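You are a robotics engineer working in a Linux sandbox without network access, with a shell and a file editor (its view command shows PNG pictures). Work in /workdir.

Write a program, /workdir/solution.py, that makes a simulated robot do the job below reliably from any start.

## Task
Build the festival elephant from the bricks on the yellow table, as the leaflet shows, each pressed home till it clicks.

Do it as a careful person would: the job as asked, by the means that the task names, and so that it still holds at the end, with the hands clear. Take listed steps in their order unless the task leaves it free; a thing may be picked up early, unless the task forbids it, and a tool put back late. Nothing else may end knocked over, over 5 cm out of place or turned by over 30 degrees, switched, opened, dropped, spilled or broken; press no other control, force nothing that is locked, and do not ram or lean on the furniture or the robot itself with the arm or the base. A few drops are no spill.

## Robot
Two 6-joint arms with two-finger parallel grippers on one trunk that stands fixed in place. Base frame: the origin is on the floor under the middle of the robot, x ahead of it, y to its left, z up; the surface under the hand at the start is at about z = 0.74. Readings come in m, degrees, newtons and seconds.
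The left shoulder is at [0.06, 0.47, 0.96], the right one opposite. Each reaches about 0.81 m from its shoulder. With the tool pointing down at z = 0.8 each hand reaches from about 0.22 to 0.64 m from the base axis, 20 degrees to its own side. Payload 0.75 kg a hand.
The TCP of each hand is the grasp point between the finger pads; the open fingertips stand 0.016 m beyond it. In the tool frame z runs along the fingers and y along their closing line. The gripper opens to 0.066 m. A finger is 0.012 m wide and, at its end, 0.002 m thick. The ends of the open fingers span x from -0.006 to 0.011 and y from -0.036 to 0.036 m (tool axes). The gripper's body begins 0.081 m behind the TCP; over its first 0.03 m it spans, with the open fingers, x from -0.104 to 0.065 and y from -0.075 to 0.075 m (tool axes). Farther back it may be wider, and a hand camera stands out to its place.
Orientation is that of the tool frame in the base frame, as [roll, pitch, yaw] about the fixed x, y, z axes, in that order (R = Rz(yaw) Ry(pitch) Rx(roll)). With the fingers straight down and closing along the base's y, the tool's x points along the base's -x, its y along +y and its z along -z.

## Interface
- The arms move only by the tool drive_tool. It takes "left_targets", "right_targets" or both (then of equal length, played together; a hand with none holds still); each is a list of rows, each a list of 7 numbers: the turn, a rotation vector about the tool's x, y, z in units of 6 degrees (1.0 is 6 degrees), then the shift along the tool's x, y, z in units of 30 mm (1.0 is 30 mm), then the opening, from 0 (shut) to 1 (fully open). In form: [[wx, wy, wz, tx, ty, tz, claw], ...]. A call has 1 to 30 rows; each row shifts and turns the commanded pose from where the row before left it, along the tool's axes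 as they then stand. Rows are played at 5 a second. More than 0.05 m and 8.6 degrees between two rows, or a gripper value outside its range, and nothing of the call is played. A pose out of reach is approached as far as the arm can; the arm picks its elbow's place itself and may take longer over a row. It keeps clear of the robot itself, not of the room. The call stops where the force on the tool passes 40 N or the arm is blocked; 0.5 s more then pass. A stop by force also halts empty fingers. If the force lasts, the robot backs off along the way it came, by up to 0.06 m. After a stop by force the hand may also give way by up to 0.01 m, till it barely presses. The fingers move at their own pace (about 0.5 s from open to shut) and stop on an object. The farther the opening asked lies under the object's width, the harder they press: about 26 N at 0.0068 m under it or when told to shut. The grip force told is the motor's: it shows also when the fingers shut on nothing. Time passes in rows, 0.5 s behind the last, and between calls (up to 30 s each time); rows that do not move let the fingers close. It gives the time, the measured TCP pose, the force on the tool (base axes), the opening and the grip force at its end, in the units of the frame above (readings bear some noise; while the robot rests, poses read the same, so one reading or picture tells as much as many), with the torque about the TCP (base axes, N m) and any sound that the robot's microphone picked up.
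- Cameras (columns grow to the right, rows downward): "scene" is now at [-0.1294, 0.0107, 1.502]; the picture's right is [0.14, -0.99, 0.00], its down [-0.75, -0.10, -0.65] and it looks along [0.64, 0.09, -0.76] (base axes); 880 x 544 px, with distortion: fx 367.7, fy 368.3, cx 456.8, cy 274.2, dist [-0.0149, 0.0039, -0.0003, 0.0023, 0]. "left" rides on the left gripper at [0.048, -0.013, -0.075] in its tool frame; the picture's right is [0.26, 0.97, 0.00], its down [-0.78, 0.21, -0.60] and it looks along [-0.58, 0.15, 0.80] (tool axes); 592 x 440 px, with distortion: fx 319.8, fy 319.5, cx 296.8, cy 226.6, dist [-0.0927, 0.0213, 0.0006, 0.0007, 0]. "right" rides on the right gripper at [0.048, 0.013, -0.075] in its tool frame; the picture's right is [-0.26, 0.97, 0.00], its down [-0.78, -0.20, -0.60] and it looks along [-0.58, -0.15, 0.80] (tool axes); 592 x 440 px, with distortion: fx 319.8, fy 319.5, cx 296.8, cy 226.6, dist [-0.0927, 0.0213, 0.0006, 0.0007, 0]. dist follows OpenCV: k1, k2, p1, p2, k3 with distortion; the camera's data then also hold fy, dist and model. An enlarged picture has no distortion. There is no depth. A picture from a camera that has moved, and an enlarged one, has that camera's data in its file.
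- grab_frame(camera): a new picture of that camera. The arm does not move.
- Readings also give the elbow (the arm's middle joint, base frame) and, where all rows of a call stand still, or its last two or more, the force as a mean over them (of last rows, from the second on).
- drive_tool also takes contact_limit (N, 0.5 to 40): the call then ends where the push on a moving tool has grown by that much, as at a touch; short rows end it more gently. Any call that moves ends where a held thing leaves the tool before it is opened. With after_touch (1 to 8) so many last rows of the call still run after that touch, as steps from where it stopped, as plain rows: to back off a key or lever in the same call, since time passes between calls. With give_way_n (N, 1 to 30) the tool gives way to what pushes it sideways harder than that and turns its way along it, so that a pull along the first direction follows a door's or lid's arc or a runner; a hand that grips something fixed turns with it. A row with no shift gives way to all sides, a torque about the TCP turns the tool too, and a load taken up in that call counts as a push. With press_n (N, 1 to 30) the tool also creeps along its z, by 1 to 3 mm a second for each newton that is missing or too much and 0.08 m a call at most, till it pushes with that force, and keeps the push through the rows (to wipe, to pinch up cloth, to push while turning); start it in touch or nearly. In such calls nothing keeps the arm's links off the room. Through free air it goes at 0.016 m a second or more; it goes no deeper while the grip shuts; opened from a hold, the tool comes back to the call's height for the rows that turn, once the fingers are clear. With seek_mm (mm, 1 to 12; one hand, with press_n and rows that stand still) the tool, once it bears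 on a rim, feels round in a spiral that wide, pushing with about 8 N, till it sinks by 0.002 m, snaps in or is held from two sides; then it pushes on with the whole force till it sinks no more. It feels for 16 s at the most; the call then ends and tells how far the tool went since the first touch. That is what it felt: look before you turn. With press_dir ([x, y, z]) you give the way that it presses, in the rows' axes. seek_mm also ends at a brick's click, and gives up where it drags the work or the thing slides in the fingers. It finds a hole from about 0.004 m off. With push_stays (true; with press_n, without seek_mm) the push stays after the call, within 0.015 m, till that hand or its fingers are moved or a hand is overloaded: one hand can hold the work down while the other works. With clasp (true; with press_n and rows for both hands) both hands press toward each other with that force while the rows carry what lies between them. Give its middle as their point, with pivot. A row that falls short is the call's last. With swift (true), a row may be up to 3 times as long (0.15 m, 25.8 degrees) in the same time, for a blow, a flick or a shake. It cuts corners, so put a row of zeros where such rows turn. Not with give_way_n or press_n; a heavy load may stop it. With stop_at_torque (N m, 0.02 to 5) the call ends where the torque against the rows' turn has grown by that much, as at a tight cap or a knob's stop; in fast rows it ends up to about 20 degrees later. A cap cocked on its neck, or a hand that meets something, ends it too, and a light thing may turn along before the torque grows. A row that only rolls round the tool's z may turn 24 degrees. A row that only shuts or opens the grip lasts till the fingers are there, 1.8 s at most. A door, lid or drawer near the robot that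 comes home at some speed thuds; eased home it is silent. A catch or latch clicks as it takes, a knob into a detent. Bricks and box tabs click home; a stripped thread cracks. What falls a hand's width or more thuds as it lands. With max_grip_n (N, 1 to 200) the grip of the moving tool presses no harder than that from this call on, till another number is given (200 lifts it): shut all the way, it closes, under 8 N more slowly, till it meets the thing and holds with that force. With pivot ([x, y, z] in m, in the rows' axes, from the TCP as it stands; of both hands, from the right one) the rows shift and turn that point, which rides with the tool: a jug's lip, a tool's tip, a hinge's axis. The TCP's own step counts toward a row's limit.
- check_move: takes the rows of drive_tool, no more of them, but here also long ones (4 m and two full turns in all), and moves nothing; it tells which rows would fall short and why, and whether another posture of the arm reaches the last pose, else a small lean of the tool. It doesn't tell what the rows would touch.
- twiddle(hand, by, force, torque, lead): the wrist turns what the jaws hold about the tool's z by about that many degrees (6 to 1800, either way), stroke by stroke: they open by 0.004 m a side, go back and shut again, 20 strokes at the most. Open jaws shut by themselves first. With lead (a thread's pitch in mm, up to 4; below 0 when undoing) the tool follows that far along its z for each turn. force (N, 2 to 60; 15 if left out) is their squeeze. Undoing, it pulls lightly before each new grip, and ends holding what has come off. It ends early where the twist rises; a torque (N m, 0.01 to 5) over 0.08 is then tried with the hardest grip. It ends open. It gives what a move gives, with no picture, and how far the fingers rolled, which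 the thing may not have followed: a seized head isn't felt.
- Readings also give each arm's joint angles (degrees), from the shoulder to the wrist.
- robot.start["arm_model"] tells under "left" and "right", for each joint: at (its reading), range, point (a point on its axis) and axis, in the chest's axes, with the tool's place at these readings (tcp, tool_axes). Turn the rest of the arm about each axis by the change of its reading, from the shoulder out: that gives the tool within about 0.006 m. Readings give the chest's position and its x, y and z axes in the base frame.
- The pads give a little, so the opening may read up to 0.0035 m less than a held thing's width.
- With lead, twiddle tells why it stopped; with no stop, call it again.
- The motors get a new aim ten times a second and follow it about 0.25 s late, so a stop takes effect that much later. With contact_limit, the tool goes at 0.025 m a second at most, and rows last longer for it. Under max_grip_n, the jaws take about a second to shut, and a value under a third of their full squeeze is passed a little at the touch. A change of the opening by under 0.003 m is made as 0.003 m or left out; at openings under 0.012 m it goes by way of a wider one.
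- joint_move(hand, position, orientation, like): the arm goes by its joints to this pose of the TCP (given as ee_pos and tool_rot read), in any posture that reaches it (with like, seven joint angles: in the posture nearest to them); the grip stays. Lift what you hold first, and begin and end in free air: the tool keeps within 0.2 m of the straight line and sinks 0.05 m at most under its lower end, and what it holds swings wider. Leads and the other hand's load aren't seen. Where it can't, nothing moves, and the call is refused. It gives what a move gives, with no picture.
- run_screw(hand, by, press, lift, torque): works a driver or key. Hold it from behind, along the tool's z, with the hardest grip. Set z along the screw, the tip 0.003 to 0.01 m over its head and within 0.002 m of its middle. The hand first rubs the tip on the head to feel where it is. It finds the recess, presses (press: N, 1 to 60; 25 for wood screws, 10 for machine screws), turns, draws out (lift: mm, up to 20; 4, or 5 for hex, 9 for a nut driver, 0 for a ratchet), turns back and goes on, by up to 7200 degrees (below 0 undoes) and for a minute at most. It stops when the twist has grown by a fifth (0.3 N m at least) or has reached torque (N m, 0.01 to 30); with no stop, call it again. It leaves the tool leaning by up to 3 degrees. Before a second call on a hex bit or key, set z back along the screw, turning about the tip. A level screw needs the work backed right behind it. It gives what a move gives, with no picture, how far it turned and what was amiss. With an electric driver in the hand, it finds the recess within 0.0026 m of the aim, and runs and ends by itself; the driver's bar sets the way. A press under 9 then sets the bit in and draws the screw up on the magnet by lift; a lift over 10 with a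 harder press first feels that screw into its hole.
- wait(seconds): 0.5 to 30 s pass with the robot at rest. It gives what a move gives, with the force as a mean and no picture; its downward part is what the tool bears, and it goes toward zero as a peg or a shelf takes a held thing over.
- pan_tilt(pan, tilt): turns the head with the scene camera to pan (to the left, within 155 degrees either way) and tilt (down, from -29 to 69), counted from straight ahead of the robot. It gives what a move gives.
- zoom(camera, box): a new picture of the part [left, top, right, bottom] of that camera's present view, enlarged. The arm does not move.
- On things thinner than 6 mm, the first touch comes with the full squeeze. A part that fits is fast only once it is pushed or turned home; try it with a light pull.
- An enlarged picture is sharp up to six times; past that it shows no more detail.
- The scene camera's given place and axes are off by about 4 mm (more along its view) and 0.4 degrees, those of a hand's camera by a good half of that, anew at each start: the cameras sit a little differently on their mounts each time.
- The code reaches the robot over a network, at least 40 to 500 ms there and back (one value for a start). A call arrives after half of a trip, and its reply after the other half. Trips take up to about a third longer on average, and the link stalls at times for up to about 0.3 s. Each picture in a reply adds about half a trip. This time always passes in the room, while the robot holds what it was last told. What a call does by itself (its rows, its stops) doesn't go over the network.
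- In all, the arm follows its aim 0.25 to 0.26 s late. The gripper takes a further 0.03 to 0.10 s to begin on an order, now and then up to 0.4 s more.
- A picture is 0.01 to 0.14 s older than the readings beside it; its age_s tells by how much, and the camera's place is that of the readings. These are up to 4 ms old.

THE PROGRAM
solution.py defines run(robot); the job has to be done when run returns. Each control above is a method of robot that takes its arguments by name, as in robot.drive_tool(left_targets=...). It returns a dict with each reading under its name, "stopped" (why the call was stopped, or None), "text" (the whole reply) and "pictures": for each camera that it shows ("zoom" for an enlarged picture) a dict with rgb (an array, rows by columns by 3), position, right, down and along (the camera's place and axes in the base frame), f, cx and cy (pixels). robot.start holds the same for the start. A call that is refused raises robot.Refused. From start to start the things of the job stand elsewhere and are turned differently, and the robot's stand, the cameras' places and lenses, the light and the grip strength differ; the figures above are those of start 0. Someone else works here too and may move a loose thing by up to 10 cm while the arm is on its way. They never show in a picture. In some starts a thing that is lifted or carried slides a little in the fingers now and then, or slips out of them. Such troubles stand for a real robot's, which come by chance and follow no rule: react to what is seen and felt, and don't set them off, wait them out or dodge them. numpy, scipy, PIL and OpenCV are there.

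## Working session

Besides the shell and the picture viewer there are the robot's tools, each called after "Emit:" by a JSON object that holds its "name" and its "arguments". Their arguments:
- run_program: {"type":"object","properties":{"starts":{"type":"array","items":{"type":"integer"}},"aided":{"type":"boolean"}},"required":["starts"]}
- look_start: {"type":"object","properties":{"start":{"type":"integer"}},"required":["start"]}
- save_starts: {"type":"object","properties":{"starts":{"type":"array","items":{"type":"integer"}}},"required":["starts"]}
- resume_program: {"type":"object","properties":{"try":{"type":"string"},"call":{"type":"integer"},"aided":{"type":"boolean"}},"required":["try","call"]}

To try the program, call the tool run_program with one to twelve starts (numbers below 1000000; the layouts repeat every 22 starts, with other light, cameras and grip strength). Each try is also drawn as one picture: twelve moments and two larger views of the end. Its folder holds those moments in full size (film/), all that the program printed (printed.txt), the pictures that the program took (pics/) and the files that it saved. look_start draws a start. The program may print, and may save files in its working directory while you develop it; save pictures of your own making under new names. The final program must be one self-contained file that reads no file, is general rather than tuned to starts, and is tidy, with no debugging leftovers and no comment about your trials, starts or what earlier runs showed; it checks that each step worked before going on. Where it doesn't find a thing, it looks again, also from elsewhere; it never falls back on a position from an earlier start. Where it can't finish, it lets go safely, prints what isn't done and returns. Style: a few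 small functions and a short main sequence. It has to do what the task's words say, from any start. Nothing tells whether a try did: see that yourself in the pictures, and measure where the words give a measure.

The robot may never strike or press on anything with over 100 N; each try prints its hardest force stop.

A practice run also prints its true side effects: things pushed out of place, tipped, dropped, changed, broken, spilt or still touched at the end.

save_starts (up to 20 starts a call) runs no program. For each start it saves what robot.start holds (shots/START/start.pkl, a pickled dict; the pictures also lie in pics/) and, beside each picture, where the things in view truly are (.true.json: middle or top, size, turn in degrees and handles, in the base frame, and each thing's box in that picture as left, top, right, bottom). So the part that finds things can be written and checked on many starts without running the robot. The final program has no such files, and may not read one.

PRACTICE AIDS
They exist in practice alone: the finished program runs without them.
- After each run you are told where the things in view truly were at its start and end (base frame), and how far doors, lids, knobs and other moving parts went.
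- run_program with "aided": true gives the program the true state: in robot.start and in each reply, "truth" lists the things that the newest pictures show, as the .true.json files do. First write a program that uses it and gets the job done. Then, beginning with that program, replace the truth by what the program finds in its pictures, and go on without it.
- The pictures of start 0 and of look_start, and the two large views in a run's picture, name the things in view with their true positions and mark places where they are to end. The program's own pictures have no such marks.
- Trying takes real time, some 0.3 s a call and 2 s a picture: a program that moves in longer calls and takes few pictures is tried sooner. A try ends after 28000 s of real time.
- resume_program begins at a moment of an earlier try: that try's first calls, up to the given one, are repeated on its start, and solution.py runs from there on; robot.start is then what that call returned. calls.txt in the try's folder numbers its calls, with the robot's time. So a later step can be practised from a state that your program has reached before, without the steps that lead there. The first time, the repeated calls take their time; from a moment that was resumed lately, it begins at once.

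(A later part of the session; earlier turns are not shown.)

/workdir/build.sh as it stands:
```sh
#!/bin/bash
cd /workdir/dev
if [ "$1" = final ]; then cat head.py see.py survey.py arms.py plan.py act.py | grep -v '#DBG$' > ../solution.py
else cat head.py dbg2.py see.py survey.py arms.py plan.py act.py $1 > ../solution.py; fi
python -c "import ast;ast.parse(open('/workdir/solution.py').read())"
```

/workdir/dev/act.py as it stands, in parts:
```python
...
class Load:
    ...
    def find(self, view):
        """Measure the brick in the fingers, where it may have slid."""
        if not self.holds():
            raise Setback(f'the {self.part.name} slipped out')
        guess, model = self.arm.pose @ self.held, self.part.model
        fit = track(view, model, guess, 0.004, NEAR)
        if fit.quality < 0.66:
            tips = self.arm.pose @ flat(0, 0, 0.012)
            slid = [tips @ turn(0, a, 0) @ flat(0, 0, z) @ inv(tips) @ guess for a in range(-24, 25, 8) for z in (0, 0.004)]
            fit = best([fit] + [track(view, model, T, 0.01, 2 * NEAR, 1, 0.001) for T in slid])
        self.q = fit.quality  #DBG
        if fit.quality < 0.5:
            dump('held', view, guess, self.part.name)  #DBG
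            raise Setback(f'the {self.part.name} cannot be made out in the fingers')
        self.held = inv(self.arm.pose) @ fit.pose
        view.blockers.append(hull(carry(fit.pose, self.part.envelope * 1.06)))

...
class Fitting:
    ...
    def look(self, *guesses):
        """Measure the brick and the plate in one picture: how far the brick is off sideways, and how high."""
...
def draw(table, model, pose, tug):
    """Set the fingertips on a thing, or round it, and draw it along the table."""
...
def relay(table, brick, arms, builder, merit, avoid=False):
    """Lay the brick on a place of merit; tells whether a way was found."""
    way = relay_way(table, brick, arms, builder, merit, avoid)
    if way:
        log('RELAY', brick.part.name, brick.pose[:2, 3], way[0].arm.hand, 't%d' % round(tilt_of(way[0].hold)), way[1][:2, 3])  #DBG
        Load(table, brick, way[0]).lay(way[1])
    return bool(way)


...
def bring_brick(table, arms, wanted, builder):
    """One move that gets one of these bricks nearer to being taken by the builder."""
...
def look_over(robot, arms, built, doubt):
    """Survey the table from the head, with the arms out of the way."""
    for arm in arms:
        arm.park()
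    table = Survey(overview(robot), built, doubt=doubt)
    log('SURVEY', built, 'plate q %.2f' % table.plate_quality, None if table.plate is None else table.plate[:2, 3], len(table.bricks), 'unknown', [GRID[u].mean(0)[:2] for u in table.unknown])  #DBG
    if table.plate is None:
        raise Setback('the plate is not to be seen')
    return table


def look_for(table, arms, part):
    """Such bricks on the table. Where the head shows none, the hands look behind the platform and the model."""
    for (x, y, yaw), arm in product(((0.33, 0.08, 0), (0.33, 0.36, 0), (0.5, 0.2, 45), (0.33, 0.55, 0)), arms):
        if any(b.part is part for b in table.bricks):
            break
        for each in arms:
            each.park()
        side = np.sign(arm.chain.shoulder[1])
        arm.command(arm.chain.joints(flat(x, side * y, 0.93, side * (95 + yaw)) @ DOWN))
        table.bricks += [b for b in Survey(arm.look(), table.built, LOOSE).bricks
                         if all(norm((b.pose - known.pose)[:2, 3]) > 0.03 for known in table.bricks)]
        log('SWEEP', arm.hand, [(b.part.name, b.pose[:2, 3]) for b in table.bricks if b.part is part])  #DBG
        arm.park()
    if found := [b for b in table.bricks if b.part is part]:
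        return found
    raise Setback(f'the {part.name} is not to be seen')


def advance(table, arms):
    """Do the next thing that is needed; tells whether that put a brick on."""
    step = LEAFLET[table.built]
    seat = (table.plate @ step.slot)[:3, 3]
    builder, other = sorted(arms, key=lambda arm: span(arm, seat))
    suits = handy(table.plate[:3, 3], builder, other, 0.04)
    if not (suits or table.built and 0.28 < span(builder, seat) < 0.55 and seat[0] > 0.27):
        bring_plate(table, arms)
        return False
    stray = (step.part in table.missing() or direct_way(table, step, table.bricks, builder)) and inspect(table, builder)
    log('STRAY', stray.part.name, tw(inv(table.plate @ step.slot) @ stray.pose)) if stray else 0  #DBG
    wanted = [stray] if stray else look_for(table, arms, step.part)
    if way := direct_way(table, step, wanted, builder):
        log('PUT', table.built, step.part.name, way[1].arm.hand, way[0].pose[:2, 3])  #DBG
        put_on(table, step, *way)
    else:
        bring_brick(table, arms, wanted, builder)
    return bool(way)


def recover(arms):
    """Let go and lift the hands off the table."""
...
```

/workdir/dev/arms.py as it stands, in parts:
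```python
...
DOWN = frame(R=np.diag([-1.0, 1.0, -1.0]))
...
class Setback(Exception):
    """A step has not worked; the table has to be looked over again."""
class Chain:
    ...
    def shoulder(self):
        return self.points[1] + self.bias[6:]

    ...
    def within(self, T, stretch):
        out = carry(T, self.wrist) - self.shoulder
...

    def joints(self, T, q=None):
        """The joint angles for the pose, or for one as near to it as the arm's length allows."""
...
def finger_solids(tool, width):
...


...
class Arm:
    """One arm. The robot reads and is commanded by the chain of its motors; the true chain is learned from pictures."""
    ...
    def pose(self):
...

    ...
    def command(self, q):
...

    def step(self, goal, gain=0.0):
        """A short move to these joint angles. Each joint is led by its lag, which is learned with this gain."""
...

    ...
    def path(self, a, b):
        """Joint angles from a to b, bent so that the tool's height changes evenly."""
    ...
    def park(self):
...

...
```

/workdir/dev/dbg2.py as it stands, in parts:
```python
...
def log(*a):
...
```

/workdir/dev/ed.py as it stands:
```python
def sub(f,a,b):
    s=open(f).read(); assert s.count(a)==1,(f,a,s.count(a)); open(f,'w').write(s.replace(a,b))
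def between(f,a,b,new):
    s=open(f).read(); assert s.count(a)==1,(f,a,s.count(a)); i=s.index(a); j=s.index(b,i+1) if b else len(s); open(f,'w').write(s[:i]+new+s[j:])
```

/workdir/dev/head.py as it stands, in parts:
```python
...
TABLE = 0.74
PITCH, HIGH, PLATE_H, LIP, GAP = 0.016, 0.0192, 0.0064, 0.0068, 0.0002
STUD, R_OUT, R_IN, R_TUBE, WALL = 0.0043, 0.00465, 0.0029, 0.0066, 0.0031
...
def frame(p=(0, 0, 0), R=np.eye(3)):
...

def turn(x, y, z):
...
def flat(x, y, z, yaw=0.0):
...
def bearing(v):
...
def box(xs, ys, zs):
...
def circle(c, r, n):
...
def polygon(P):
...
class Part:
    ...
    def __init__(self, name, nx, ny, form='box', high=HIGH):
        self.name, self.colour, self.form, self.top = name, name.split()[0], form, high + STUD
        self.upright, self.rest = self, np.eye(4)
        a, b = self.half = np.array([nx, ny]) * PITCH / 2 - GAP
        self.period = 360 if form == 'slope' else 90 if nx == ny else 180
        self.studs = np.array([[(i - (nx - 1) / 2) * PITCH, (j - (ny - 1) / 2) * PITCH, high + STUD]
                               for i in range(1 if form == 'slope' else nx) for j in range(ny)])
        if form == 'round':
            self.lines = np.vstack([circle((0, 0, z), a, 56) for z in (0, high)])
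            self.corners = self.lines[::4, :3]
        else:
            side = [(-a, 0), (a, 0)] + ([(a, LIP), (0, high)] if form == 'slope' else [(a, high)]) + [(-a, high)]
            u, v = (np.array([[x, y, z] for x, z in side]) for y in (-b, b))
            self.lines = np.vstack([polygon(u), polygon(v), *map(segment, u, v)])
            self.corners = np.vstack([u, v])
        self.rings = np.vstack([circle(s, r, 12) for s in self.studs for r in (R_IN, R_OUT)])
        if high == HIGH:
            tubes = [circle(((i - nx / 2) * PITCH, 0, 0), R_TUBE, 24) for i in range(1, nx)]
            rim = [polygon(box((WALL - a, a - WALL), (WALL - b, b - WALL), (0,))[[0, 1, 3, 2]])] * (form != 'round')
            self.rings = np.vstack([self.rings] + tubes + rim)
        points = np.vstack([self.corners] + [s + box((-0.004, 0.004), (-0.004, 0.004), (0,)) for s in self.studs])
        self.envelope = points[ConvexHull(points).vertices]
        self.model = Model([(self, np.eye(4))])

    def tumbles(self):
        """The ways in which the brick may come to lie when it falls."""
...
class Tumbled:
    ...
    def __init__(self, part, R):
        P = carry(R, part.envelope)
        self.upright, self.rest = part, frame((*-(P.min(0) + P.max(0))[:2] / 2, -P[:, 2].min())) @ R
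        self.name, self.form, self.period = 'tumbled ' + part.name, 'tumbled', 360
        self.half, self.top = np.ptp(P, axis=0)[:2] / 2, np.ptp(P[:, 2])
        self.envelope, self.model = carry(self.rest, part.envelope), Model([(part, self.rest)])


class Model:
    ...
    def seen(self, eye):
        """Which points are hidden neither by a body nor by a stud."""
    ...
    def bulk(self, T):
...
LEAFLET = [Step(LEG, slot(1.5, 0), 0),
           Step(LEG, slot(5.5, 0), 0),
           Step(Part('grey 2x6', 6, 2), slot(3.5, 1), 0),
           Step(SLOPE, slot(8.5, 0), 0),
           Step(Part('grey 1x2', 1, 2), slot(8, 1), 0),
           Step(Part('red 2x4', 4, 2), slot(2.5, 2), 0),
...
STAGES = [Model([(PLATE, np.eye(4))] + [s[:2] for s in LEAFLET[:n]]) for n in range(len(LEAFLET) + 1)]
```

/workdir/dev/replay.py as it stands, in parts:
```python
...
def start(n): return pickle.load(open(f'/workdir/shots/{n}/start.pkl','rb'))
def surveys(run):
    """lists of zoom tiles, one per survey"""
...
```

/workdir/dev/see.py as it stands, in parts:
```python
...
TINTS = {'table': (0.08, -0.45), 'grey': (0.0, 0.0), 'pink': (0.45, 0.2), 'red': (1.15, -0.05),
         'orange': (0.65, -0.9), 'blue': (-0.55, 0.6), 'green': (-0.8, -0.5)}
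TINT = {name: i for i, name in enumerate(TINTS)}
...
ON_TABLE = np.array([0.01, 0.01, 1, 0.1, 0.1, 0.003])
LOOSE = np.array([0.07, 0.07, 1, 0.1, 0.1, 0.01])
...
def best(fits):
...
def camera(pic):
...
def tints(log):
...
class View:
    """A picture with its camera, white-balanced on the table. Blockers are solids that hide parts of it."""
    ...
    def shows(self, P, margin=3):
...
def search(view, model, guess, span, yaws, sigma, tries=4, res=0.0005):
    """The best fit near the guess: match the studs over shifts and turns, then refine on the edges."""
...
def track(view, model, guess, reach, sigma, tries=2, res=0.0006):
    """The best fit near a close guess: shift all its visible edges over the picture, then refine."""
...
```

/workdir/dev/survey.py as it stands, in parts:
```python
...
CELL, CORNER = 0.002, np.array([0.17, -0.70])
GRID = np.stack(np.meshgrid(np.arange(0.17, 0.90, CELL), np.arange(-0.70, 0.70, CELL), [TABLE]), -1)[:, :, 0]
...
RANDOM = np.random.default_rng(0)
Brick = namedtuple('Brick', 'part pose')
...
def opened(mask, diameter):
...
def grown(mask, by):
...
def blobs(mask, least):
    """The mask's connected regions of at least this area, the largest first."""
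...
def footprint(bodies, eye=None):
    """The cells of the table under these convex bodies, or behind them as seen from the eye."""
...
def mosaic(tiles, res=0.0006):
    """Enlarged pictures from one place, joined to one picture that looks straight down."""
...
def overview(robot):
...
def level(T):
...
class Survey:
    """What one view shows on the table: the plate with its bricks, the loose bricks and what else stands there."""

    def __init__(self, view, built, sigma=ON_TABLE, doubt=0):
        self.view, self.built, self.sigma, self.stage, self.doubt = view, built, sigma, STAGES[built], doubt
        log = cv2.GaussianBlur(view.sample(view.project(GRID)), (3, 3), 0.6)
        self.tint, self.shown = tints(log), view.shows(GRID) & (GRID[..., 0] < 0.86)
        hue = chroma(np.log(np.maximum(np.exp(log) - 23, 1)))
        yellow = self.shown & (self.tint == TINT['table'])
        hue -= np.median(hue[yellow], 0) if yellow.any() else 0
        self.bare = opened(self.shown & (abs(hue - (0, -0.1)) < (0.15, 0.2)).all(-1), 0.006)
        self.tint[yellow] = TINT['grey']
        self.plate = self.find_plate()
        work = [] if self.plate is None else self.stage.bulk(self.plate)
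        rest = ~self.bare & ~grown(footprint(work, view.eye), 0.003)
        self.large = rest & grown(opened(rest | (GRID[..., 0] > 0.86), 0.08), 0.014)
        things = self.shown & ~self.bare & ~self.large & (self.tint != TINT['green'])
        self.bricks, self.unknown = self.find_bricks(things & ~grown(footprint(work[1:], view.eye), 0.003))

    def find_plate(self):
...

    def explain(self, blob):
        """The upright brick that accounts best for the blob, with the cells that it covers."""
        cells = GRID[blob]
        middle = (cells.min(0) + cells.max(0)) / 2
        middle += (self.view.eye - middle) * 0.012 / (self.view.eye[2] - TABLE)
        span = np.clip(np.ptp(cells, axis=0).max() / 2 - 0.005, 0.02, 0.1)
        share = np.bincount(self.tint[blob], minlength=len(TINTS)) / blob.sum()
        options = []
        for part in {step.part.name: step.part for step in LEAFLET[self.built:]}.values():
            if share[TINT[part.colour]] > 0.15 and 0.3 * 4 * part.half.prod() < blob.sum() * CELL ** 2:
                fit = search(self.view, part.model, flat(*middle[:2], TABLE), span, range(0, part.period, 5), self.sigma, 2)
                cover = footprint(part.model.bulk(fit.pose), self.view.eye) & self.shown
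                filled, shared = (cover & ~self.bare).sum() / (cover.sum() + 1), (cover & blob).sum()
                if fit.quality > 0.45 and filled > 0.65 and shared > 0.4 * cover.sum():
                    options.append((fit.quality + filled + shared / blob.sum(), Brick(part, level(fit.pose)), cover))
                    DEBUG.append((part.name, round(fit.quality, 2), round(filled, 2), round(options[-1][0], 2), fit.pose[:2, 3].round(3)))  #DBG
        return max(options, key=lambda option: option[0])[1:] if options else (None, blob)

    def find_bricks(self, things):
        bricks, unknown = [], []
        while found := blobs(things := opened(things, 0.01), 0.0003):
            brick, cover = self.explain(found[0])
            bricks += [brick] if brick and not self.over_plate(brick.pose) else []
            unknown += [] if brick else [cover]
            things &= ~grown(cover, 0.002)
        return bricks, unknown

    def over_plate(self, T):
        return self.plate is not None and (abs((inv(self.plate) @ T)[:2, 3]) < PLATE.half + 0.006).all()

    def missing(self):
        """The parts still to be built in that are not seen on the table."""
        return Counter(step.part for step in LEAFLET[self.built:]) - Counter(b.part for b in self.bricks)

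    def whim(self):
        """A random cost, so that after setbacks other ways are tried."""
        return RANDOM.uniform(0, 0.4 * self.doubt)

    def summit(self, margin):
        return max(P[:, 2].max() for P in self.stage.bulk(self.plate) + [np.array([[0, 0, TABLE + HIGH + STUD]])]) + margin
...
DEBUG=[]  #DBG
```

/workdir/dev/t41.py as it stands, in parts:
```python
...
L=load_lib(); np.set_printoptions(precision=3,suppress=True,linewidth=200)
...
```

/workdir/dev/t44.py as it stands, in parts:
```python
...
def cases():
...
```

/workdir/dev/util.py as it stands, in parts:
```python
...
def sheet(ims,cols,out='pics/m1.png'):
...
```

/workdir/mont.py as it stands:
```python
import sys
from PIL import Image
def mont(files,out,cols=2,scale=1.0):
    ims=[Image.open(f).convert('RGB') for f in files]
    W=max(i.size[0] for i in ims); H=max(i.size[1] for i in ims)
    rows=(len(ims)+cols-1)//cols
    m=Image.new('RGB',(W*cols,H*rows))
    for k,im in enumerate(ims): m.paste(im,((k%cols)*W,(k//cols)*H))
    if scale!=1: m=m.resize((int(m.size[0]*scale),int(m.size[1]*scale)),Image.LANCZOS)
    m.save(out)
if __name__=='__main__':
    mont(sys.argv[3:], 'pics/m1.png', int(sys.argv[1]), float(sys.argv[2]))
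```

View /workdir/pics/m1.png

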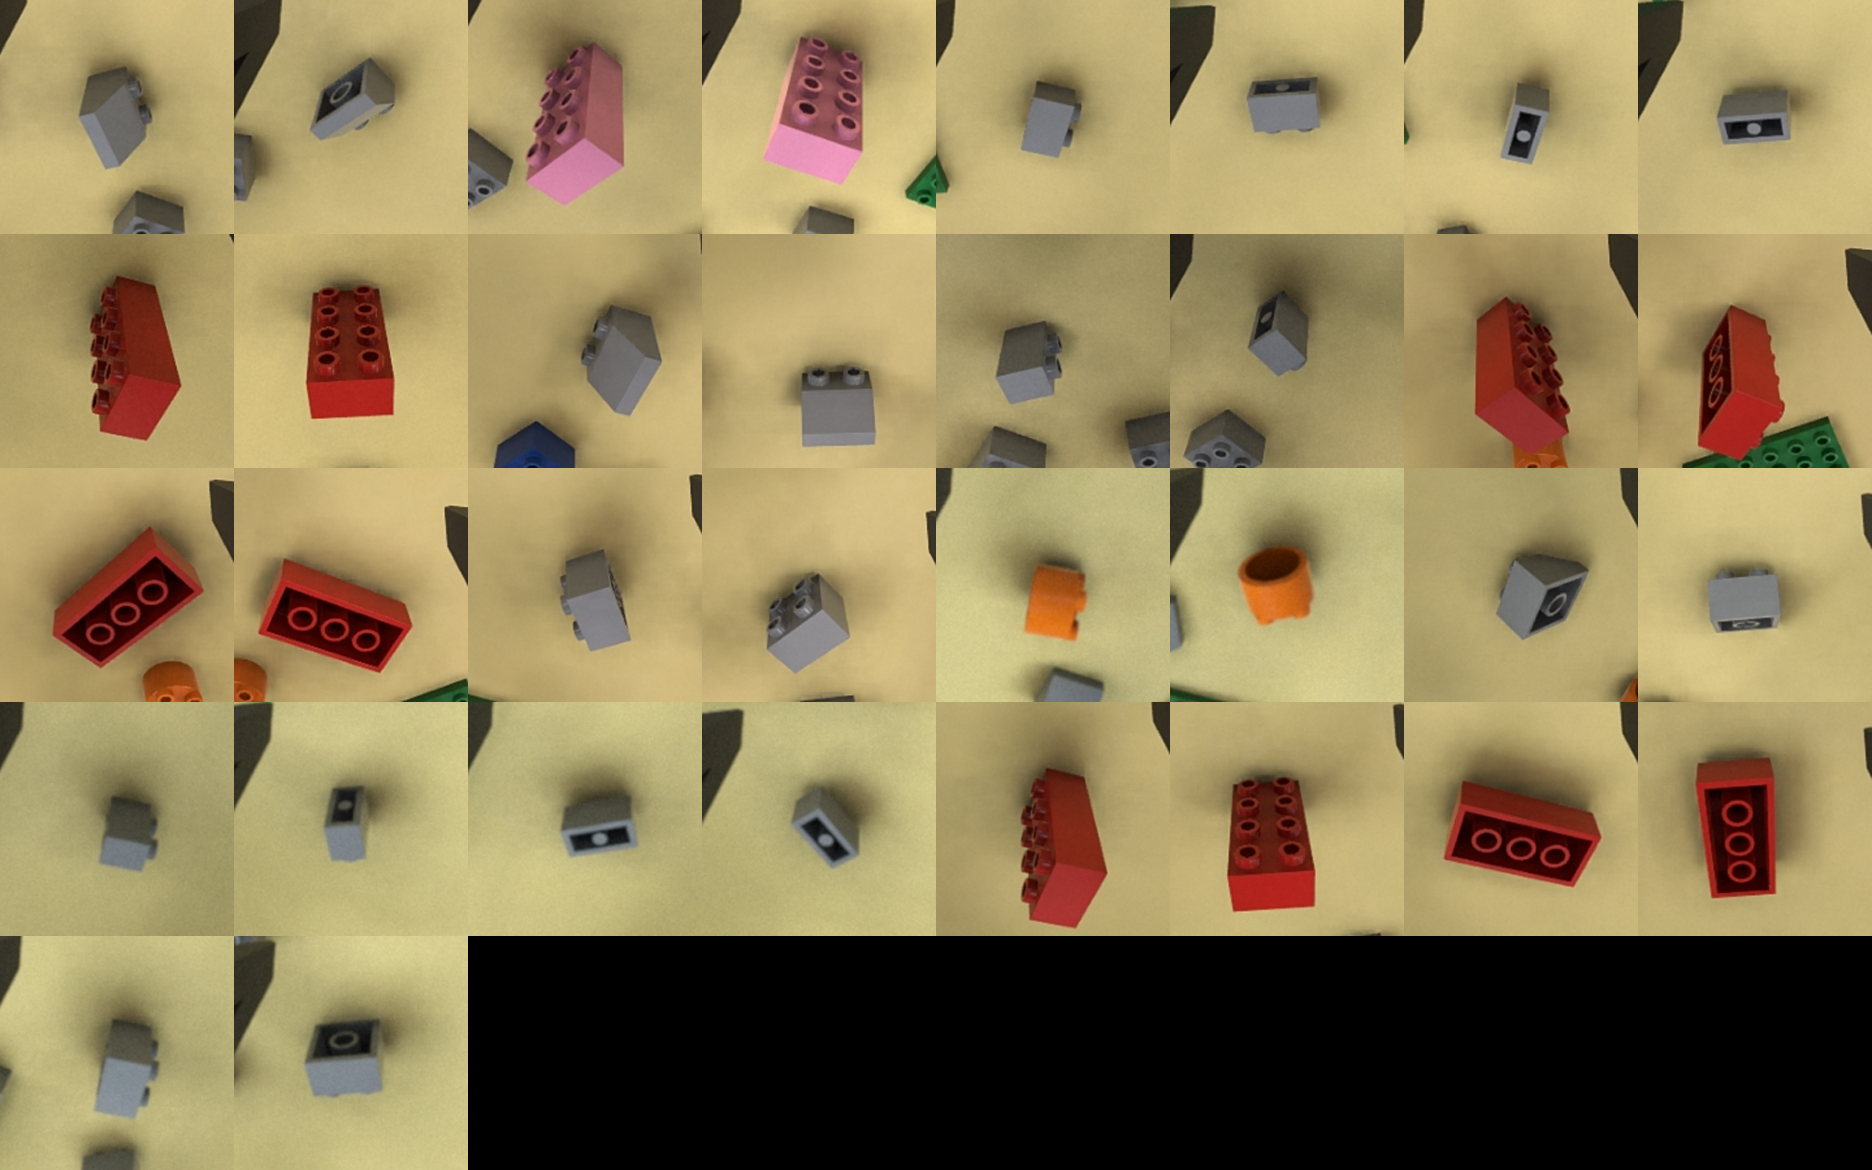

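```bash
cd /workdir/dev; python - <<'EOF'
from ed import *
between('head.py',"        if form == 'round':\n            self.lines","        points = np.vstack([self.corners]",'''        if form == 'round':
            self.lines = np.vstack([circle((0, 0, z), a, 56) for z in (0, high)])
            self.corners, hollow = self.lines[::4, :3], [circle((0, 0, 0), a - 0.0023, 48)]
        else:
            side = [(-a, 0), (a, 0)] + ([(a, LIP), (0, high)] if form == 'slope' else [(a, high)]) + [(-a, high)]
            u, v = (np.array([[x, y, z] for x, z in side]) for y in (-b, b))
            self.lines, self.corners = np.vstack([polygon(u), polygon(v), *map(segment, u, v)]), np.vstack([u, v])
            hollow = [circle(((i - nx / 2) * PITCH, 0, 0), R_TUBE, 24) for i in range(1, nx)]
            hollow.append(polygon(box((WALL - a, a - WALL), (WALL - b, b - WALL), (0,))[[0, 1, 3, 2]]))
        self.rings = np.vstack([circle(s, r, 12) for s in self.studs for r in (R_IN, R_OUT)] + hollow * (high == HIGH))
''')
sub('head.py',"self.name, self.form, self.period = 'tumbled ' + part.name, 'tumbled', 360","self.name, self.colour, self.form, self.period = 'tumbled ' + part.name, part.colour, 'tumbled', 360")
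between('survey.py','''    """What one view shows on the table''',"        log = cv2.Gauss",'''    """What one view shows on the table: the plate with its bricks, the loose bricks and what else stands there.

    A hand's view follows the survey from the head, and is also searched for tumbled bricks that this has missed."""

    def __init__(self, view, built, doubt=0, head=None):
        self.view, self.built, self.stage, self.doubt = view, built, STAGES[built], doubt
        self.sigma, self.forms = LOOSE if head else ON_TABLE, list(dict.fromkeys(step.part for step in LEAFLET[built:]))
        self.forms += [form for part in head.missing() for form in part.tumbles()] if head else []
''')
sub('survey.py',"self.plate = self.find_plate()","self.plate = head.plate if head else self.find_plate()")
between('survey.py',"    def explain(self, blob):","    def over_plate",'''    def explain(self, blob):
        """The brick that accounts best for the blob, with the cells that it covers. After setbacks it has to fit better."""
        cells = GRID[blob]
        middle = (cells.min(0) + cells.max(0)) / 2
        floor = TABLE + (PLATE_H + STUD) * self.over_plate(frame(middle))
        middle += (self.view.eye - middle) * (floor + 0.012 - TABLE) / (self.view.eye[2] - TABLE)
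        span = np.clip(np.ptp(cells, axis=0).max() / 2 - 0.005, 0.02, 0.1)
        share = np.bincount(self.tint[blob], minlength=len(TINTS)) / blob.sum()
        options, sure = [], False
        for part in self.forms:
            if (share[TINT[part.colour]] > 0.15 and 0.3 * 4 * part.half.prod() < blob.sum() * CELL ** 2
                    and not (sure and part.form == 'tumbled')):
                fit = search(self.view, part.model, flat(*middle[:2], floor), span, range(0, part.period, 5), self.sigma, 2)
                cover = footprint(part.model.bulk(fit.pose), self.view.eye) & self.shown
                filled, shared = (cover & ~self.bare).sum() / (cover.sum() + 1), (cover & blob).sum()
                if fit.quality > min(0.45 + 0.04 * self.doubt, 0.65) and filled > 0.65 and shared > 0.4 * cover.sum():
                    brick = Brick(part, fit.pose if self.over_plate(fit.pose) else level(fit.pose))
                    options.append((fit.quality + filled + shared / blob.sum(), brick, cover))
                    sure |= fit.quality > 0.75 and part.form != 'tumbled'
                    DEBUG.append((part.name, part.rest[:3, 2].round().astype(int).tolist(), round(fit.quality, 2), round(filled, 2), round(options[-1][0], 2), fit.pose[:3, 3].round(3)))  #DBG
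        return max(options, key=lambda option: option[0])[1:] if options else (None, blob)

    def find_bricks(self, things):
        bricks, unknown = [], []
        while found := blobs(things := opened(things, 0.01), 0.0003):
            brick, cover = self.explain(found[0])
            bricks += [brick] if brick and (brick.part.form == 'tumbled' or not self.over_plate(brick.pose)) else []
            unknown += [] if brick else [cover]
            things &= ~grown(cover, 0.002)
        return bricks, unknown

    def add(self, bricks):
        """Take in the missing bricks among these that a hand has seen."""
        for brick in bricks:
            if brick.part.upright in self.missing() and all(norm((brick.pose - b.pose)[:2, 3]) > 0.025 for b in self.bricks):
                self.bricks.append(brick)
                self.unknown = [u for u in self.unknown if not (u & footprint(brick.part.model.bulk(brick.pose))).any()]

''')
sub('survey.py',"Counter(b.part for b in self.bricks)","Counter(b.part.upright for b in self.bricks)")
between('act.py',"def look_for(","def advance",'''def viewpoints(table, arms):
    """Poses for the hands to look at what the head could not make out, then behind the platform and the model.

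    With each come the arm and whether it shows something that lies on the plate."""
    for P in (GRID[blob].mean(0) for blob in table.unknown):
        arm = min(arms, key=lambda arm: span(arm, P))
        heading = bearing(P - arm.chain.shoulder) + RANDOM.uniform(-60, 60)
        T = flat(max(P[0], 0.29), P[1], max(table.summit(0.06), 0.86), heading) @ DOWN @ flat(0.07, 0, 0)
        yield arm.chain.within(T, 0.56), arm, table.over_plate(frame(P))
    for (x, y, yaw), arm in product(((0.33, 0.08, 0), (0.33, 0.36, 0), (0.5, 0.2, 45), (0.33, 0.55, 0)), arms):
        side = np.sign(arm.chain.shoulder[1])
        yield flat(x, side * y, 0.93, side * (95 + yaw)) @ DOWN, arm, False


def look_for(table, arms, part):
    """The bricks to deal with next: tumbled ones, else those of this part. The hands look where the head can't tell."""
    for T, arm, on_plate in viewpoints(table, arms):
        if table.missing() and (on_plate or all(b.part.upright is not part for b in table.bricks)):
            for each in arms:
                each.park()
            with suppress(arm.robot.Refused):
                arm.command(arm.chain.joints(T))
                table.add(Survey(arm.look(), table.built, head=table).bricks)
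            log('SWEEP', arm.hand, T[:2, 3], [(b.part.name, b.part.rest[:3, 2], b.pose[:3, 3]) for b in table.bricks if b.part.upright is part or b.part.form == 'tumbled'])  #DBG
            arm.park()
    if found := [b for b in table.bricks if b.part.form == 'tumbled'] or [b for b in table.bricks if b.part is part]:
        return found
    raise Setback(f'the {part.name} is not to be seen')


''')
sub('act.py',"Survey(overview(robot), built, doubt=doubt)","Survey(overview(robot), built, doubt)")
EOF
cd ..; ./build.sh; cd dev; cat > t45.py <<'EOF'
from t44 import *
from collections import Counter
PARTS={s.part.name:s.part for s in L.LEAFLET}
class Head:
    plate=None
    def __init__(s,p): s.p=p
    def missing(s): return Counter([s.p])
ims=[]
k=int(sys.argv[1])
for j,(run,name,P,got) in enumerate(cases()):
    if j%2!=k: continue
    for g in got:
        pc=pic(g); hand='left' if 'left' in g else 'right'
        S0=start(int(run.split('start')[1])); a=L.Arm(type('R',(),{'start':S0})(),hand)
        v=L.View(pc,L.finger_solids(L.camera(pc)@L.inv(a.mount),0.066)); t0=time.time(); L.DEBUG.clear()
        S=L.Survey(v,0,head=Head(PARTS[name]))
        b=[b for b in S.bricks if L.norm(b.pose[:2,3]-P[:2])<0.035]
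        opts=sorted([d for d in L.DEBUG if L.norm(d[-1][:2]-P[:2])<0.035],key=lambda d:-d[4])[:2]
        print(run[4:],name,'%ds'%(time.time()-t0),[(d[0][-8:],d[1],float(d[2]),float(d[4])) for d in opts],flush=True)
        ims.append(cv2.resize(draw(v,b[0].part.model,b[0].pose,2,160) if b else draw(v,PARTS[name].model,L.flat(*P[:2],0.74),2,160)//2,(200,200),interpolation=cv2.INTER_AREA))
sheet(ims,9,f'../pics/m{k+1}.png')
EOF
python t45.py 0 > /tmp/a0 & python t45.py 1 > /tmp/a1; wait; cat /tmp/a0; echo; cat /tmp/a1; cd ..; cp pics/m1.png pics/m3.png; python mont.py 1 1 pics/m3.png pics/m2.png
```

```text
Still running in the background as job /tmp/bash_jobs.1000/92e73dc6641c (pid 6692).Traceback (most recent call last):
  File "/workdir/dev/t45.py", line 16, in <module>
    S=L.Survey(v,0,head=Head(PARTS[name]))
  File "/workdir/solution.py", line 546, in __init__
    self.bricks, self.unknown = self.find_bricks(things & ~grown(footprint(work[1:], view.eye), 0.003))
                                ~~~~~~~~~~~~~~~~^^^^^^^^^^^^^^^^^^^^^^^^^^^^^^^^^^^^^^^^^^^^^^^^^^^^^^^
  File "/workdir/solution.py", line 584, in find_bricks
    brick, cover = self.explain(found[0])
                   ~~~~~~~~~~~~^^^^^^^^^^
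  File "/workdir/solution.py", line 571, in explain
    fit = search(self.view, part.model, flat(*middle[:2], floor), span, range(0, part.period, 5), self.sigma, 2)
  File "/workdir/solution.py", line 395, in search
    return best(track(view, model, guess @ turn(0, 0, yaw), span, sigma, 1, 0.001) for yaw in yaws[::2])
  File "/workdir/solution.py", line 233, in best
    return max(fits, key=lambda fit: fit.quality)
  File "/workdir/solution.py", line 395, in <genexpr>
    return best(track(view, model, guess @ turn(0, 0, yaw), span, sigma, 1, 0.001) for yaw in yaws[::2])
                ~~~~~^^^^^^^^^^^^^^^^^^^^^^^^^^^^^^^^^^^^^^^^^^^^^^^^^^^^^^^^^^^^^
  File "/workdir/solution.py", line 420, in track
    score = support(view, view.project(P + shifts.reshape(-1, 1, 3) @ guess[:3, :3].T), t, n).mean(1)
            ~~~~~~~^^^^^^^^^^^^^^^^^^^^^^^^^^^^^^^^^^^^^^^^^^^^^^^^^^^^^^^^^^^^^^^^^^^^^^^^^^
  File "/workdir/solution.py", line 297, in support
    across, along = (((view.sample(uv + d) - view.sample(uv - d)) ** 2).sum(-1) for d in (n, t))
    ^^^^^^^^^^^^^
  File "/workdir/solution.py", line 297, in <genexpr>
    across, along = (((view.sample(uv + d) - view.sample(uv - d)) ** 2).sum(-1) for d in (n, t))
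                       ~~~~~~~~~~~^^^^^^^^
  File "/workdir/solution.py", line 280, in sample
    return cv2.remap(self.log, uv[..., 0], uv[..., 1], cv2.INTER_LINEAR, borderMode=cv2.BORDER_REPLICATE)
           ~~~~~~~~~^^^^^^^^^^^^^^^^^^^^^^^^^^^^^^^^^^^^^^^^^^^^^^^^^^^^^^^^^^^^^^^^^^^^^^^^^^^^^^^^^^^^^
cv2.error: OpenCV(4.12.0) /io/opencv/modules/imgproc/src/imgwarp.cpp:1713: error: (-215:Assertion failed) dst.cols < SHRT_MAX && dst.rows < SHRT_MAX && src.cols < SHRT_MAX && src.rows < SHRT_MAX in function 'remap'
```

View /workdir/pics/m1.png

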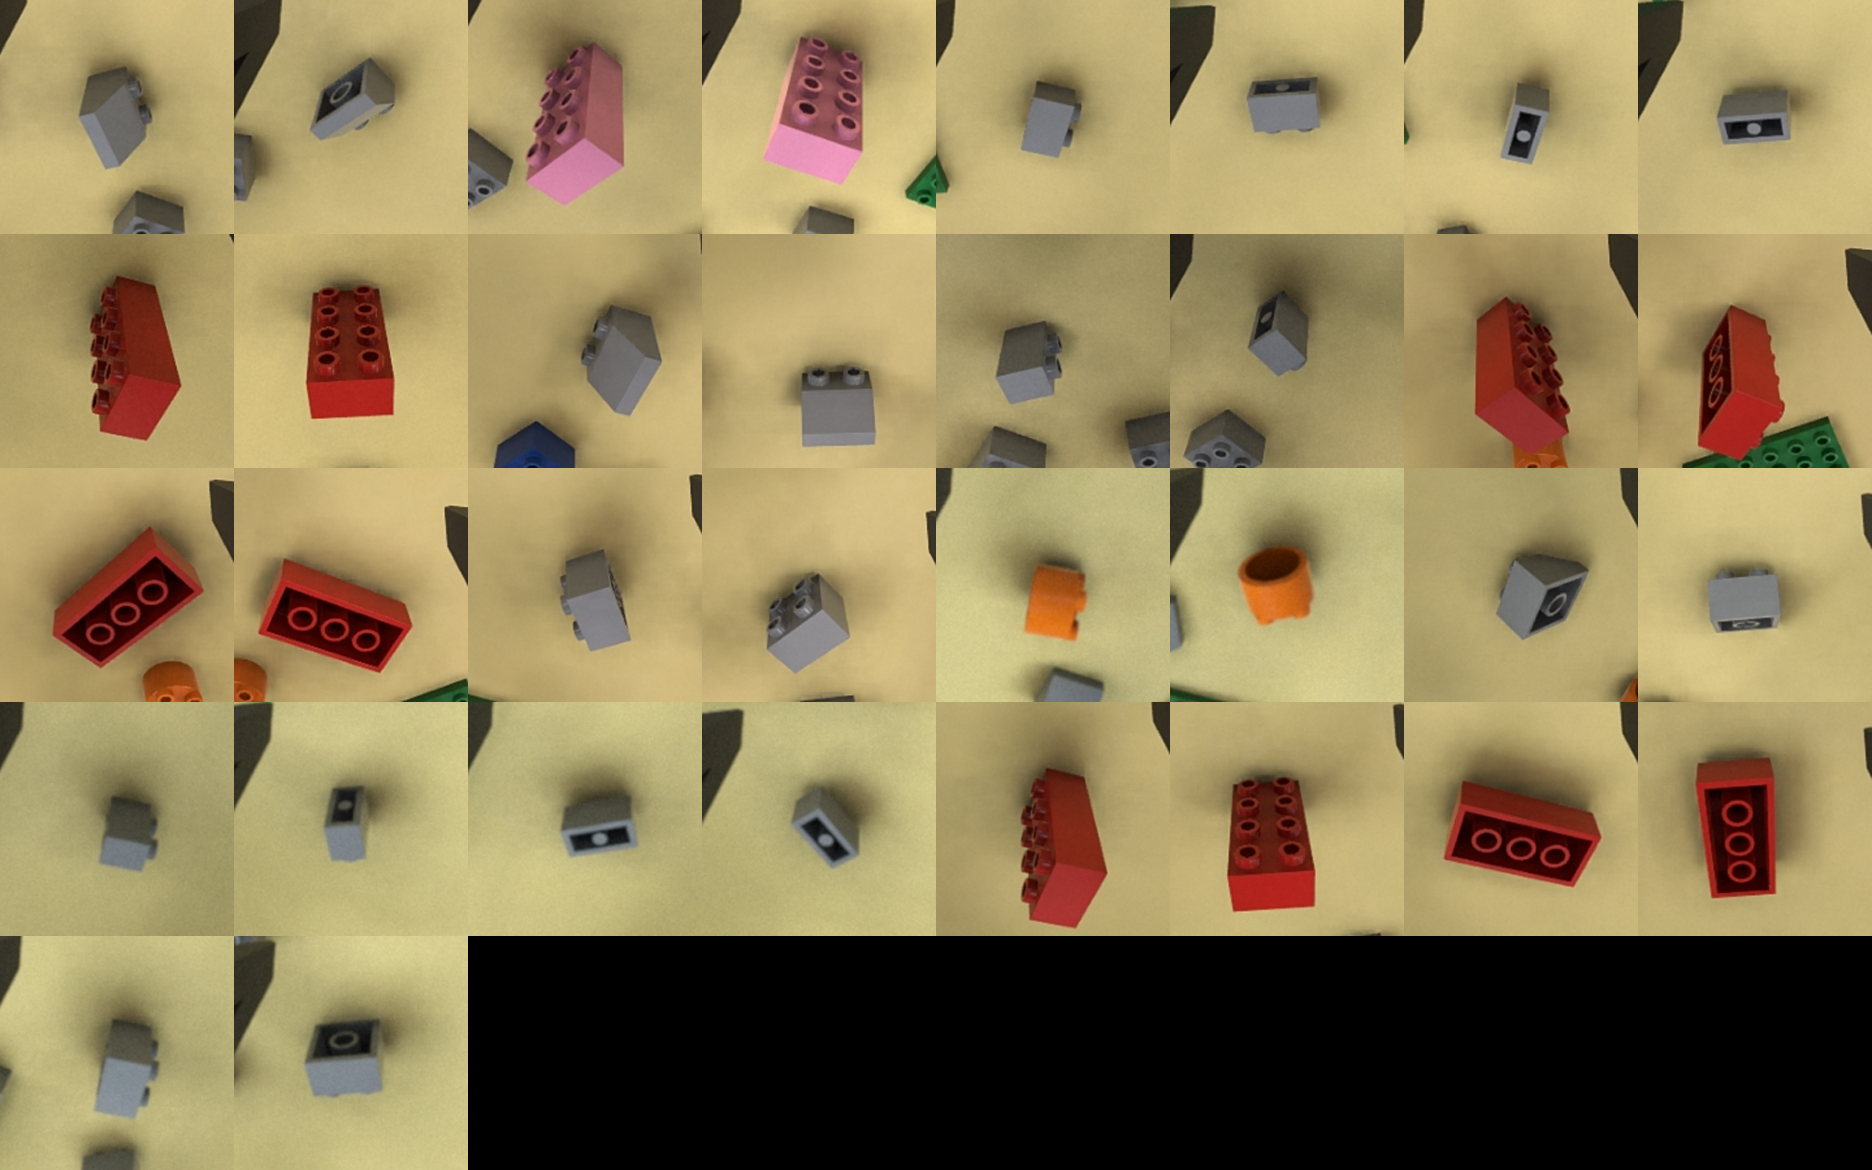

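```bash
kill -- -$(cat /tmp/bash_jobs.1000/92e73dc6641c/pid) 2>/dev/null; cat /tmp/a0 /tmp/a1 | cut -c1-200; cd /workdir/dev; python - <<'EOF'
from ed import *
sub('see.py',"        return best(track(view, model, guess @ turn(0, 0, yaw), span, sigma, 1, 0.001) for yaw in yaws[::2])",
 "        return best(track(view, model, guess @ turn(0, 0, yaw), min(span, 0.02), sigma, 1, 0.001) for yaw in yaws[::2])")
sub('survey.py',"""        self.tint, self.shown = tints(log), view.shows(GRID) & (GRID[..., 0] < 0.86)
""","""        steep = norm(GRID - view.eye, axis=-1) < 2 * (view.eye[2] - TABLE)
        self.tint, self.shown = tints(log), view.shows(GRID) & (GRID[..., 0] < 0.86) & steep
""")
sub('survey.py',"""        self.bricks, self.unknown = self.find_bricks(things & ~grown(footprint(work[1:], view.eye), 0.003))
""","""        known = work[1:] + [P for b in (head.bricks if head else ()) for P in b.part.model.bulk(b.pose)]
        self.bricks, self.unknown = self.find_bricks(things & ~grown(footprint(known, view.eye), 0.003))
""")
between('t45.py',"class Head:","ims=[]","""class Head:
    def __init__(s,p,t): s.p=p; s.plate=t.plate; s.bricks=t.bricks
    def missing(s): return Counter([s.p])
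""")
sub('t45.py',"    for g in got:\n","""    num=lambda p:int(os.path.basename(p).split('_')[0])
    H=L.Survey(L.mosaic([pic(p) for p in next(t for t in surveys(run) if num(t[0])>num(got[0]))]),0)
    for g in got:
""")
sub('t45.py',"Head(PARTS[name])","Head(PARTS[name],H)")
EOF
cd ..; ./build.sh; cd dev; export OMP_NUM_THREADS=1 OPENBLAS_NUM_THREADS=1; timeout 560 python t45.py 0 > /tmp/a0 & timeout 560 python t45.py 1 > /tmp/a1; wait; cat /tmp/a0; echo; cat /tmp/a1; cd ..; cp pics/m1.png pics/m3.png; python mont.py 1 1 pics/m3.png pics/m2.png
```

```text
start4 grey slope 16s [('ey slope', [-1, 0, 0], 0.58, 2.48)]
start4 grey slope 22s [('ey slope', [-1, 0, 0], 0.82, 2.66), ('ey slope', [0, 1, 0], 0.64, 2.37)]
start4 grey slope 196s [('ey slope', [-1, 0, 0], 0.77, 2.7), ('ey slope', [-1, 0, -1], 0.49, 2.34)]
start4 grey 1x2 47s [('grey 1x2', [-1, 0, 0], 0.78, 2.62), ('grey 1x2', [0, -1, 0], 0.6, 2.36)]
start4 grey 1x2 5s [('grey 1x2', [-1, 0, 0], 0.77, 2.66)]
start4 grey 1x2 61s [('grey 1x2', [-1, 0, 0], 0.74, 2.57)]
start4 red 2x4 31s [(' red 2x4', [-1, 0, 0], 0.62, 2.58), (' red 2x4', [0, -1, 0], 0.55, 2.05)]
start4 red 2x4 26s [(' red 2x4', [-1, 0, 0], 0.88, 2.84), (' red 2x4', [0, -1, 0], 0.54, 2.02)]
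start4 red 2x4 28s [(' red 2x4', [-1, 0, 0], 0.9, 2.87), (' red 2x4', [0, -1, 0], 0.54, 2.05)]
start1 grey 1x2 50s [('grey 1x2', [0, -1, 0], 0.6, 2.47), ('grey 1x2', [-1, 0, 0], 0.47, 2.15)]
start1 grey 1x2 21s [('grey 1x2', [0, -1, 0], 0.79, 2.67), ('grey 1x2', [-1, 0, 0], 0.53, 2.3)]
start1 grey 1x2 6s [('grey 1x2', [0, -1, 0], 0.73, 2.61), ('grey 1x2', [-1, 0, 0], 0.6, 2.31)]
start1 red 2x4 20s [(' red 2x4', [0, 0, -1], 0.92, 2.89), (' red 2x4', [0, -1, 0], 0.46, 2.2)]
start1 red 2x4 27s [(' red 2x4', [0, 0, -1], 0.64, 2.48), (' red 2x4', [0, -1, 0], 0.46, 2.13)]
start1 red 2x4 19s [(' red 2x4', [0, 0, -1], 0.94, 2.9), (' red 2x4', [-1, 0, 0], 0.75, 2.56)]
start18 orange round 4s [('ge round', [-1, 0, 0], 0.61, 2.44)]
start18 orange round 4s [('ge round', [-1, 0, 0], 0.82, 2.76)]
start18 orange round 3s [('ge round', [-1, 0, 0], 0.61, 2.56)]
start18 grey 1x2 13s [('grey 1x2', [0, -1, 0], 0.75, 2.56), ('grey 1x2', [-1, 0, 0], 0.6, 2.34)]
start18 grey 1x2 5s [('grey 1x2', [0, -1, 0], 0.82, 2.64)]
start18 grey 1x2 72s [('grey 1x2', [0, -1, 0], 0.68, 2.44), ('grey 1x2', [-1, 0, 0], 0.53, 2.18)]
start18 red 2x4 42s [(' red 2x4', [-1, 0, 0], 0.64, 2.59), (' red 2x4', [0, -1, 0], 0.59, 2.01)]
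start18 red 2x4 28s [(' red 2x4', [-1, 0, 0], 0.86, 2.81), (' red 2x4', [0, -1, 0], 0.54, 2.11)]
start18 red 2x4 19s [(' red 2x4', [-1, 0, 0], 0.9, 2.88), (' red 2x4', [0, -1, 0], 0.53, 1.96)]
start4 pink 2x4 28s [('pink 2x4', [-1, 0, 0], 0.73, 2.68), ('pink 2x4', [0, -1, 0], 0.54, 1.97)]
start4 pink 2x4 24s [('pink 2x4', [-1, 0, 0], 0.81, 2.78), ('pink 2x4', [0, -1, 0], 0.46, 1.96)]
start4 grey slope 10s [('ey slope', [-1, 0, 0], 0.58, 2.48)]
start4 grey slope 10s [('ey slope', [-1, 0, 0], 0.82, 2.66), ('ey slope', [0, 1, 0], 0.64, 2.37)]
start4 grey slope 11s [('ey slope', [-1, 0, 0], 0.77, 2.7), ('ey slope', [-1, 0, -1], 0.49, 2.34)]
start4 grey 1x2 12s [('grey 1x2', [-1, 0, 0], 0.78, 2.62), ('grey 1x2', [0, -1, 0], 0.6, 2.35)]
start4 grey 1x2 6s [('grey 1x2', [-1, 0, 0], 0.77, 2.66)]
start4 grey 1x2 6s [('grey 1x2', [-1, 0, 0], 0.74, 2.57)]
start4 red 2x4 15s [(' red 2x4', [0, -1, 0], 0.55, 2.05), (' red 2x4', [-1, 0, 0], 0.49, 1.95)]
start4 red 2x4 16s [(' red 2x4', [-1, 0, 0], 0.57, 2.08), (' red 2x4', [0, -1, 0], 0.54, 2.02)]
start4 red 2x4 7s [(' red 2x4', [-1, 0, 0], 0.9, 2.87), (' red 2x4', [0, -1, 0], 0.54, 2.05)]
start1 grey 1x2 12s [('grey 1x2', [0, -1, 0], 0.6, 2.48), ('grey 1x2', [-1, 0, 0], 0.47, 2.15)]
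start1 grey 1x2 6s [('grey 1x2', [0, -1, 0], 0.79, 2.66), ('grey 1x2', [-1, 0, 0], 0.53, 2.29)]
start1 grey 1x2 6s [('grey 1x2', [0, -1, 0], 0.73, 2.61), ('grey 1x2', [-1, 0, 0], 0.6, 2.31)]
start1 red 2x4 7s [(' red 2x4', [0, 0, -1], 0.92, 2.89), (' red 2x4', [0, -1, 0], 0.46, 2.2)]
start1 red 2x4 7s [(' red 2x4', [0, 0, -1], 0.69, 2.53), (' red 2x4', [0, -1, 0], 0.47, 2.14)]
start1 red 2x4 7s [(' red 2x4', [0, 0, -1], 0.94, 2.9), (' red 2x4', [-1, 0, 0], 0.75, 2.56)]
start18 orange round 3s [('ge round', [-1, 0, 0], 0.61, 2.44)]
start18 orange round 3s [('ge round', [-1, 0, 0], 0.82, 2.76)]
start18 orange round 3s [('ge round', [-1, 0, 0], 0.61, 2.57)]
start18 grey 1x2 6s [('grey 1x2', [0, -1, 0], 0.75, 2.54), ('grey 1x2', [-1, 0, 0], 0.6, 2.32)]
start18 grey 1x2 6s [('grey 1x2', [0, -1, 0], 0.82, 2.6)]
start18 grey 1x2 12s [('grey 1x2', [0, -1, 0], 0.68, 2.48), ('grey 1x2', [-1, 0, 0], 0.52, 2.18)]
start18 red 2x4 16s [(' red 2x4', [0, -1, 0], 0.55, 2.04), (' red 2x4', [-1, 0, 0], 0.5, 1.87)]
start18 red 2x4 15s [(' red 2x4', [0, -1, 0], 0.54, 2.11), (' red 2x4', [-1, 0, 0], 0.57, 2.06)]
start18 red 2x4 7s [(' red 2x4', [-1, 0, 0], 0.9, 2.88), (' red 2x4', [0, -1, 0], 0.53, 1.96)]
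start18 grey 2x2 12s [('grey 2x2', [-1, 0, 0], 0.62, 2.47)]
start18 grey 2x2 6s [('grey 2x2', [-1, 0, 0], 0.84, 2.71)]
start18 grey 2x2 6s [('grey 2x2', [-1, 0, 0], 0.66, 2.48)]

start4 pink 2x4 15s [('pink 2x4', [0, -1, 0], 0.54, 1.95), ('pink 2x4', [-1, 0, 0], 0.46, 1.78)]
start4 pink 2x4 13s [('pink 2x4', [-1, 0, 0], 0.5, 2.05), ('pink 2x4', [0, -1, 0], 0.46, 1.96)]
start4 pink 2x4 8s [('pink 2x4', [-1, 0, 0], 0.58, 2.51), ('pink 2x4', [0, -1, 0], 0.47, 2.1)]
start4 grey 1x2 12s [('grey 1x2', [0, 0, -1], 0.85, 2.69), ('grey 1x2', [-1, 0, 0], 0.54, 2.21)]
start4 grey 1x2 6s [('grey 1x2', [0, 0, -1], 0.84, 2.69), ('grey 1x2', [-1, 0, 0], 0.45, 2.2)]
start4 grey 1x2 6s [('grey 1x2', [0, 0, -1], 0.82, 2.67), ('grey 1x2', [0, -1, 0], 0.46, 1.91)]
start1 grey slope 11s [('ey slope', [-1, 0, 0], 0.62, 2.52)]
start1 grey slope 11s [('ey slope', [-1, 0, 0], 0.68, 2.57)]
start1 grey slope 21s [('ey slope', [-1, 0, 0], 0.53, 2.38), ('ey slope', [0, -1, 0], 0.53, 2.3)]
start1 red 2x4 15s []
start1 red 2x4 14s [(' red 2x4', [-1, 0, 0], 0.45, 2.08)]
start1 red 2x4 7s [(' red 2x4', [-1, 0, 0], 0.61, 2.03), (' red 2x4', [0, -1, 0], 0.5, 1.86)]
start1 grey 2x2 5s [('grey 2x2', [-1, 0, 0], 0.67, 2.57)]
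start1 grey 2x2 12s [('grey 2x2', [-1, 0, 0], 0.75, 2.66)]
start1 grey 2x2 11s [('grey 2x2', [-1, 0, 0], 0.82, 2.71)]
start18 grey slope 10s [('ey slope', [-1, 0, -1], 0.84, 2.76)]
start18 grey slope 21s [('ey slope', [-1, 0, -1], 0.75, 2.66)]
start18 grey slope 11s [('ey slope', [-1, 0, -1], 0.88, 2.77)]
start18 grey 1x2 5s [('grey 1x2', [0, 0, -1], 0.81, 2.63)]
start18 grey 1x2 5s [('grey 1x2', [0, 0, -1], 0.81, 2.64)]
start18 grey 1x2 18s [('grey 1x2', [0, 0, -1], 0.82, 2.7), ('grey 1x2', [0, -1, 0], 0.59, 2.05)]
start18 red 2x4 7s [(' red 2x4', [0, 0, -1], 0.94, 2.91), (' red 2x4', [0, -1, 0], 0.47, 2.15)]
start18 red 2x4 7s [(' red 2x4', [0, 0, -1], 0.94, 2.88), (' red 2x4', [0, -1, 0], 0.58, 1.92)]
start18 red 2x4 7s [(' red 2x4', [0, 0, -1], 0.93, 2.9)]
```

```bash
cd /workdir/dev; python - <<'EOF'
from ed import *
sub('survey.py',"""        middle += (self.view.eye - middle) * (floor + 0.012 - TABLE) / (self.view.eye[2] - TABLE)
""","""        ray = (self.view.eye - middle) / (self.view.eye[2] - TABLE)
""")
sub('survey.py',"""                fit = search(self.view, part.model, flat(*middle[:2], floor), span, range(0, part.period, 5), self.sigma, 2)
""","""                guess = frame(middle + ray * (floor + part.top / 2 - TABLE) - (0, 0, part.top / 2))
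                fit = search(self.view, part.model, guess, span, range(0, part.period, 5), self.sigma, 2)
""")
EOF
cat > r8.py <<'EOF'
def go(robot,arms):
    doubt=0
    for k in range(16):
        try:
            table=look_over(robot,arms,BUILT,doubt)
            if not table.unknown: break
            parts=[p for p in table.missing() if p.form!='round' or START_N!=4]
            wanted=look_for(table,arms,parts[0])
            P=wanted[0].pose[:3,3]
            bring_brick(table,arms,wanted,min(arms,key=lambda a:span(a,P)))
            doubt=0
        except (Setback,robot.Refused) as why:
            log('!!',why); recover(arms); doubt+=1
EOF
sed -i "s/log('RELAY', brick.part.name, brick.pose\[:2, 3\], way\[0\].arm.hand,/log('RELAY', brick.part.name, brick.pose[:2, 3], 'roll %d' % apart(way[0].roll, np.eye(4))[1], way[0].arm.hand,/" act.py
sed -i "s/        self.q = fit.quality  #DBG/        self.q = fit.quality; log('held q %.2f' % self.q) if self.part.form == 'tumbled' else 0  #DBG/" act.py
(cat r8.py; echo "BUILT=0; START_N=18") > r8x.py; cd ..; python res.py 18 dev/r8x.py
```

```text
(no output)
```

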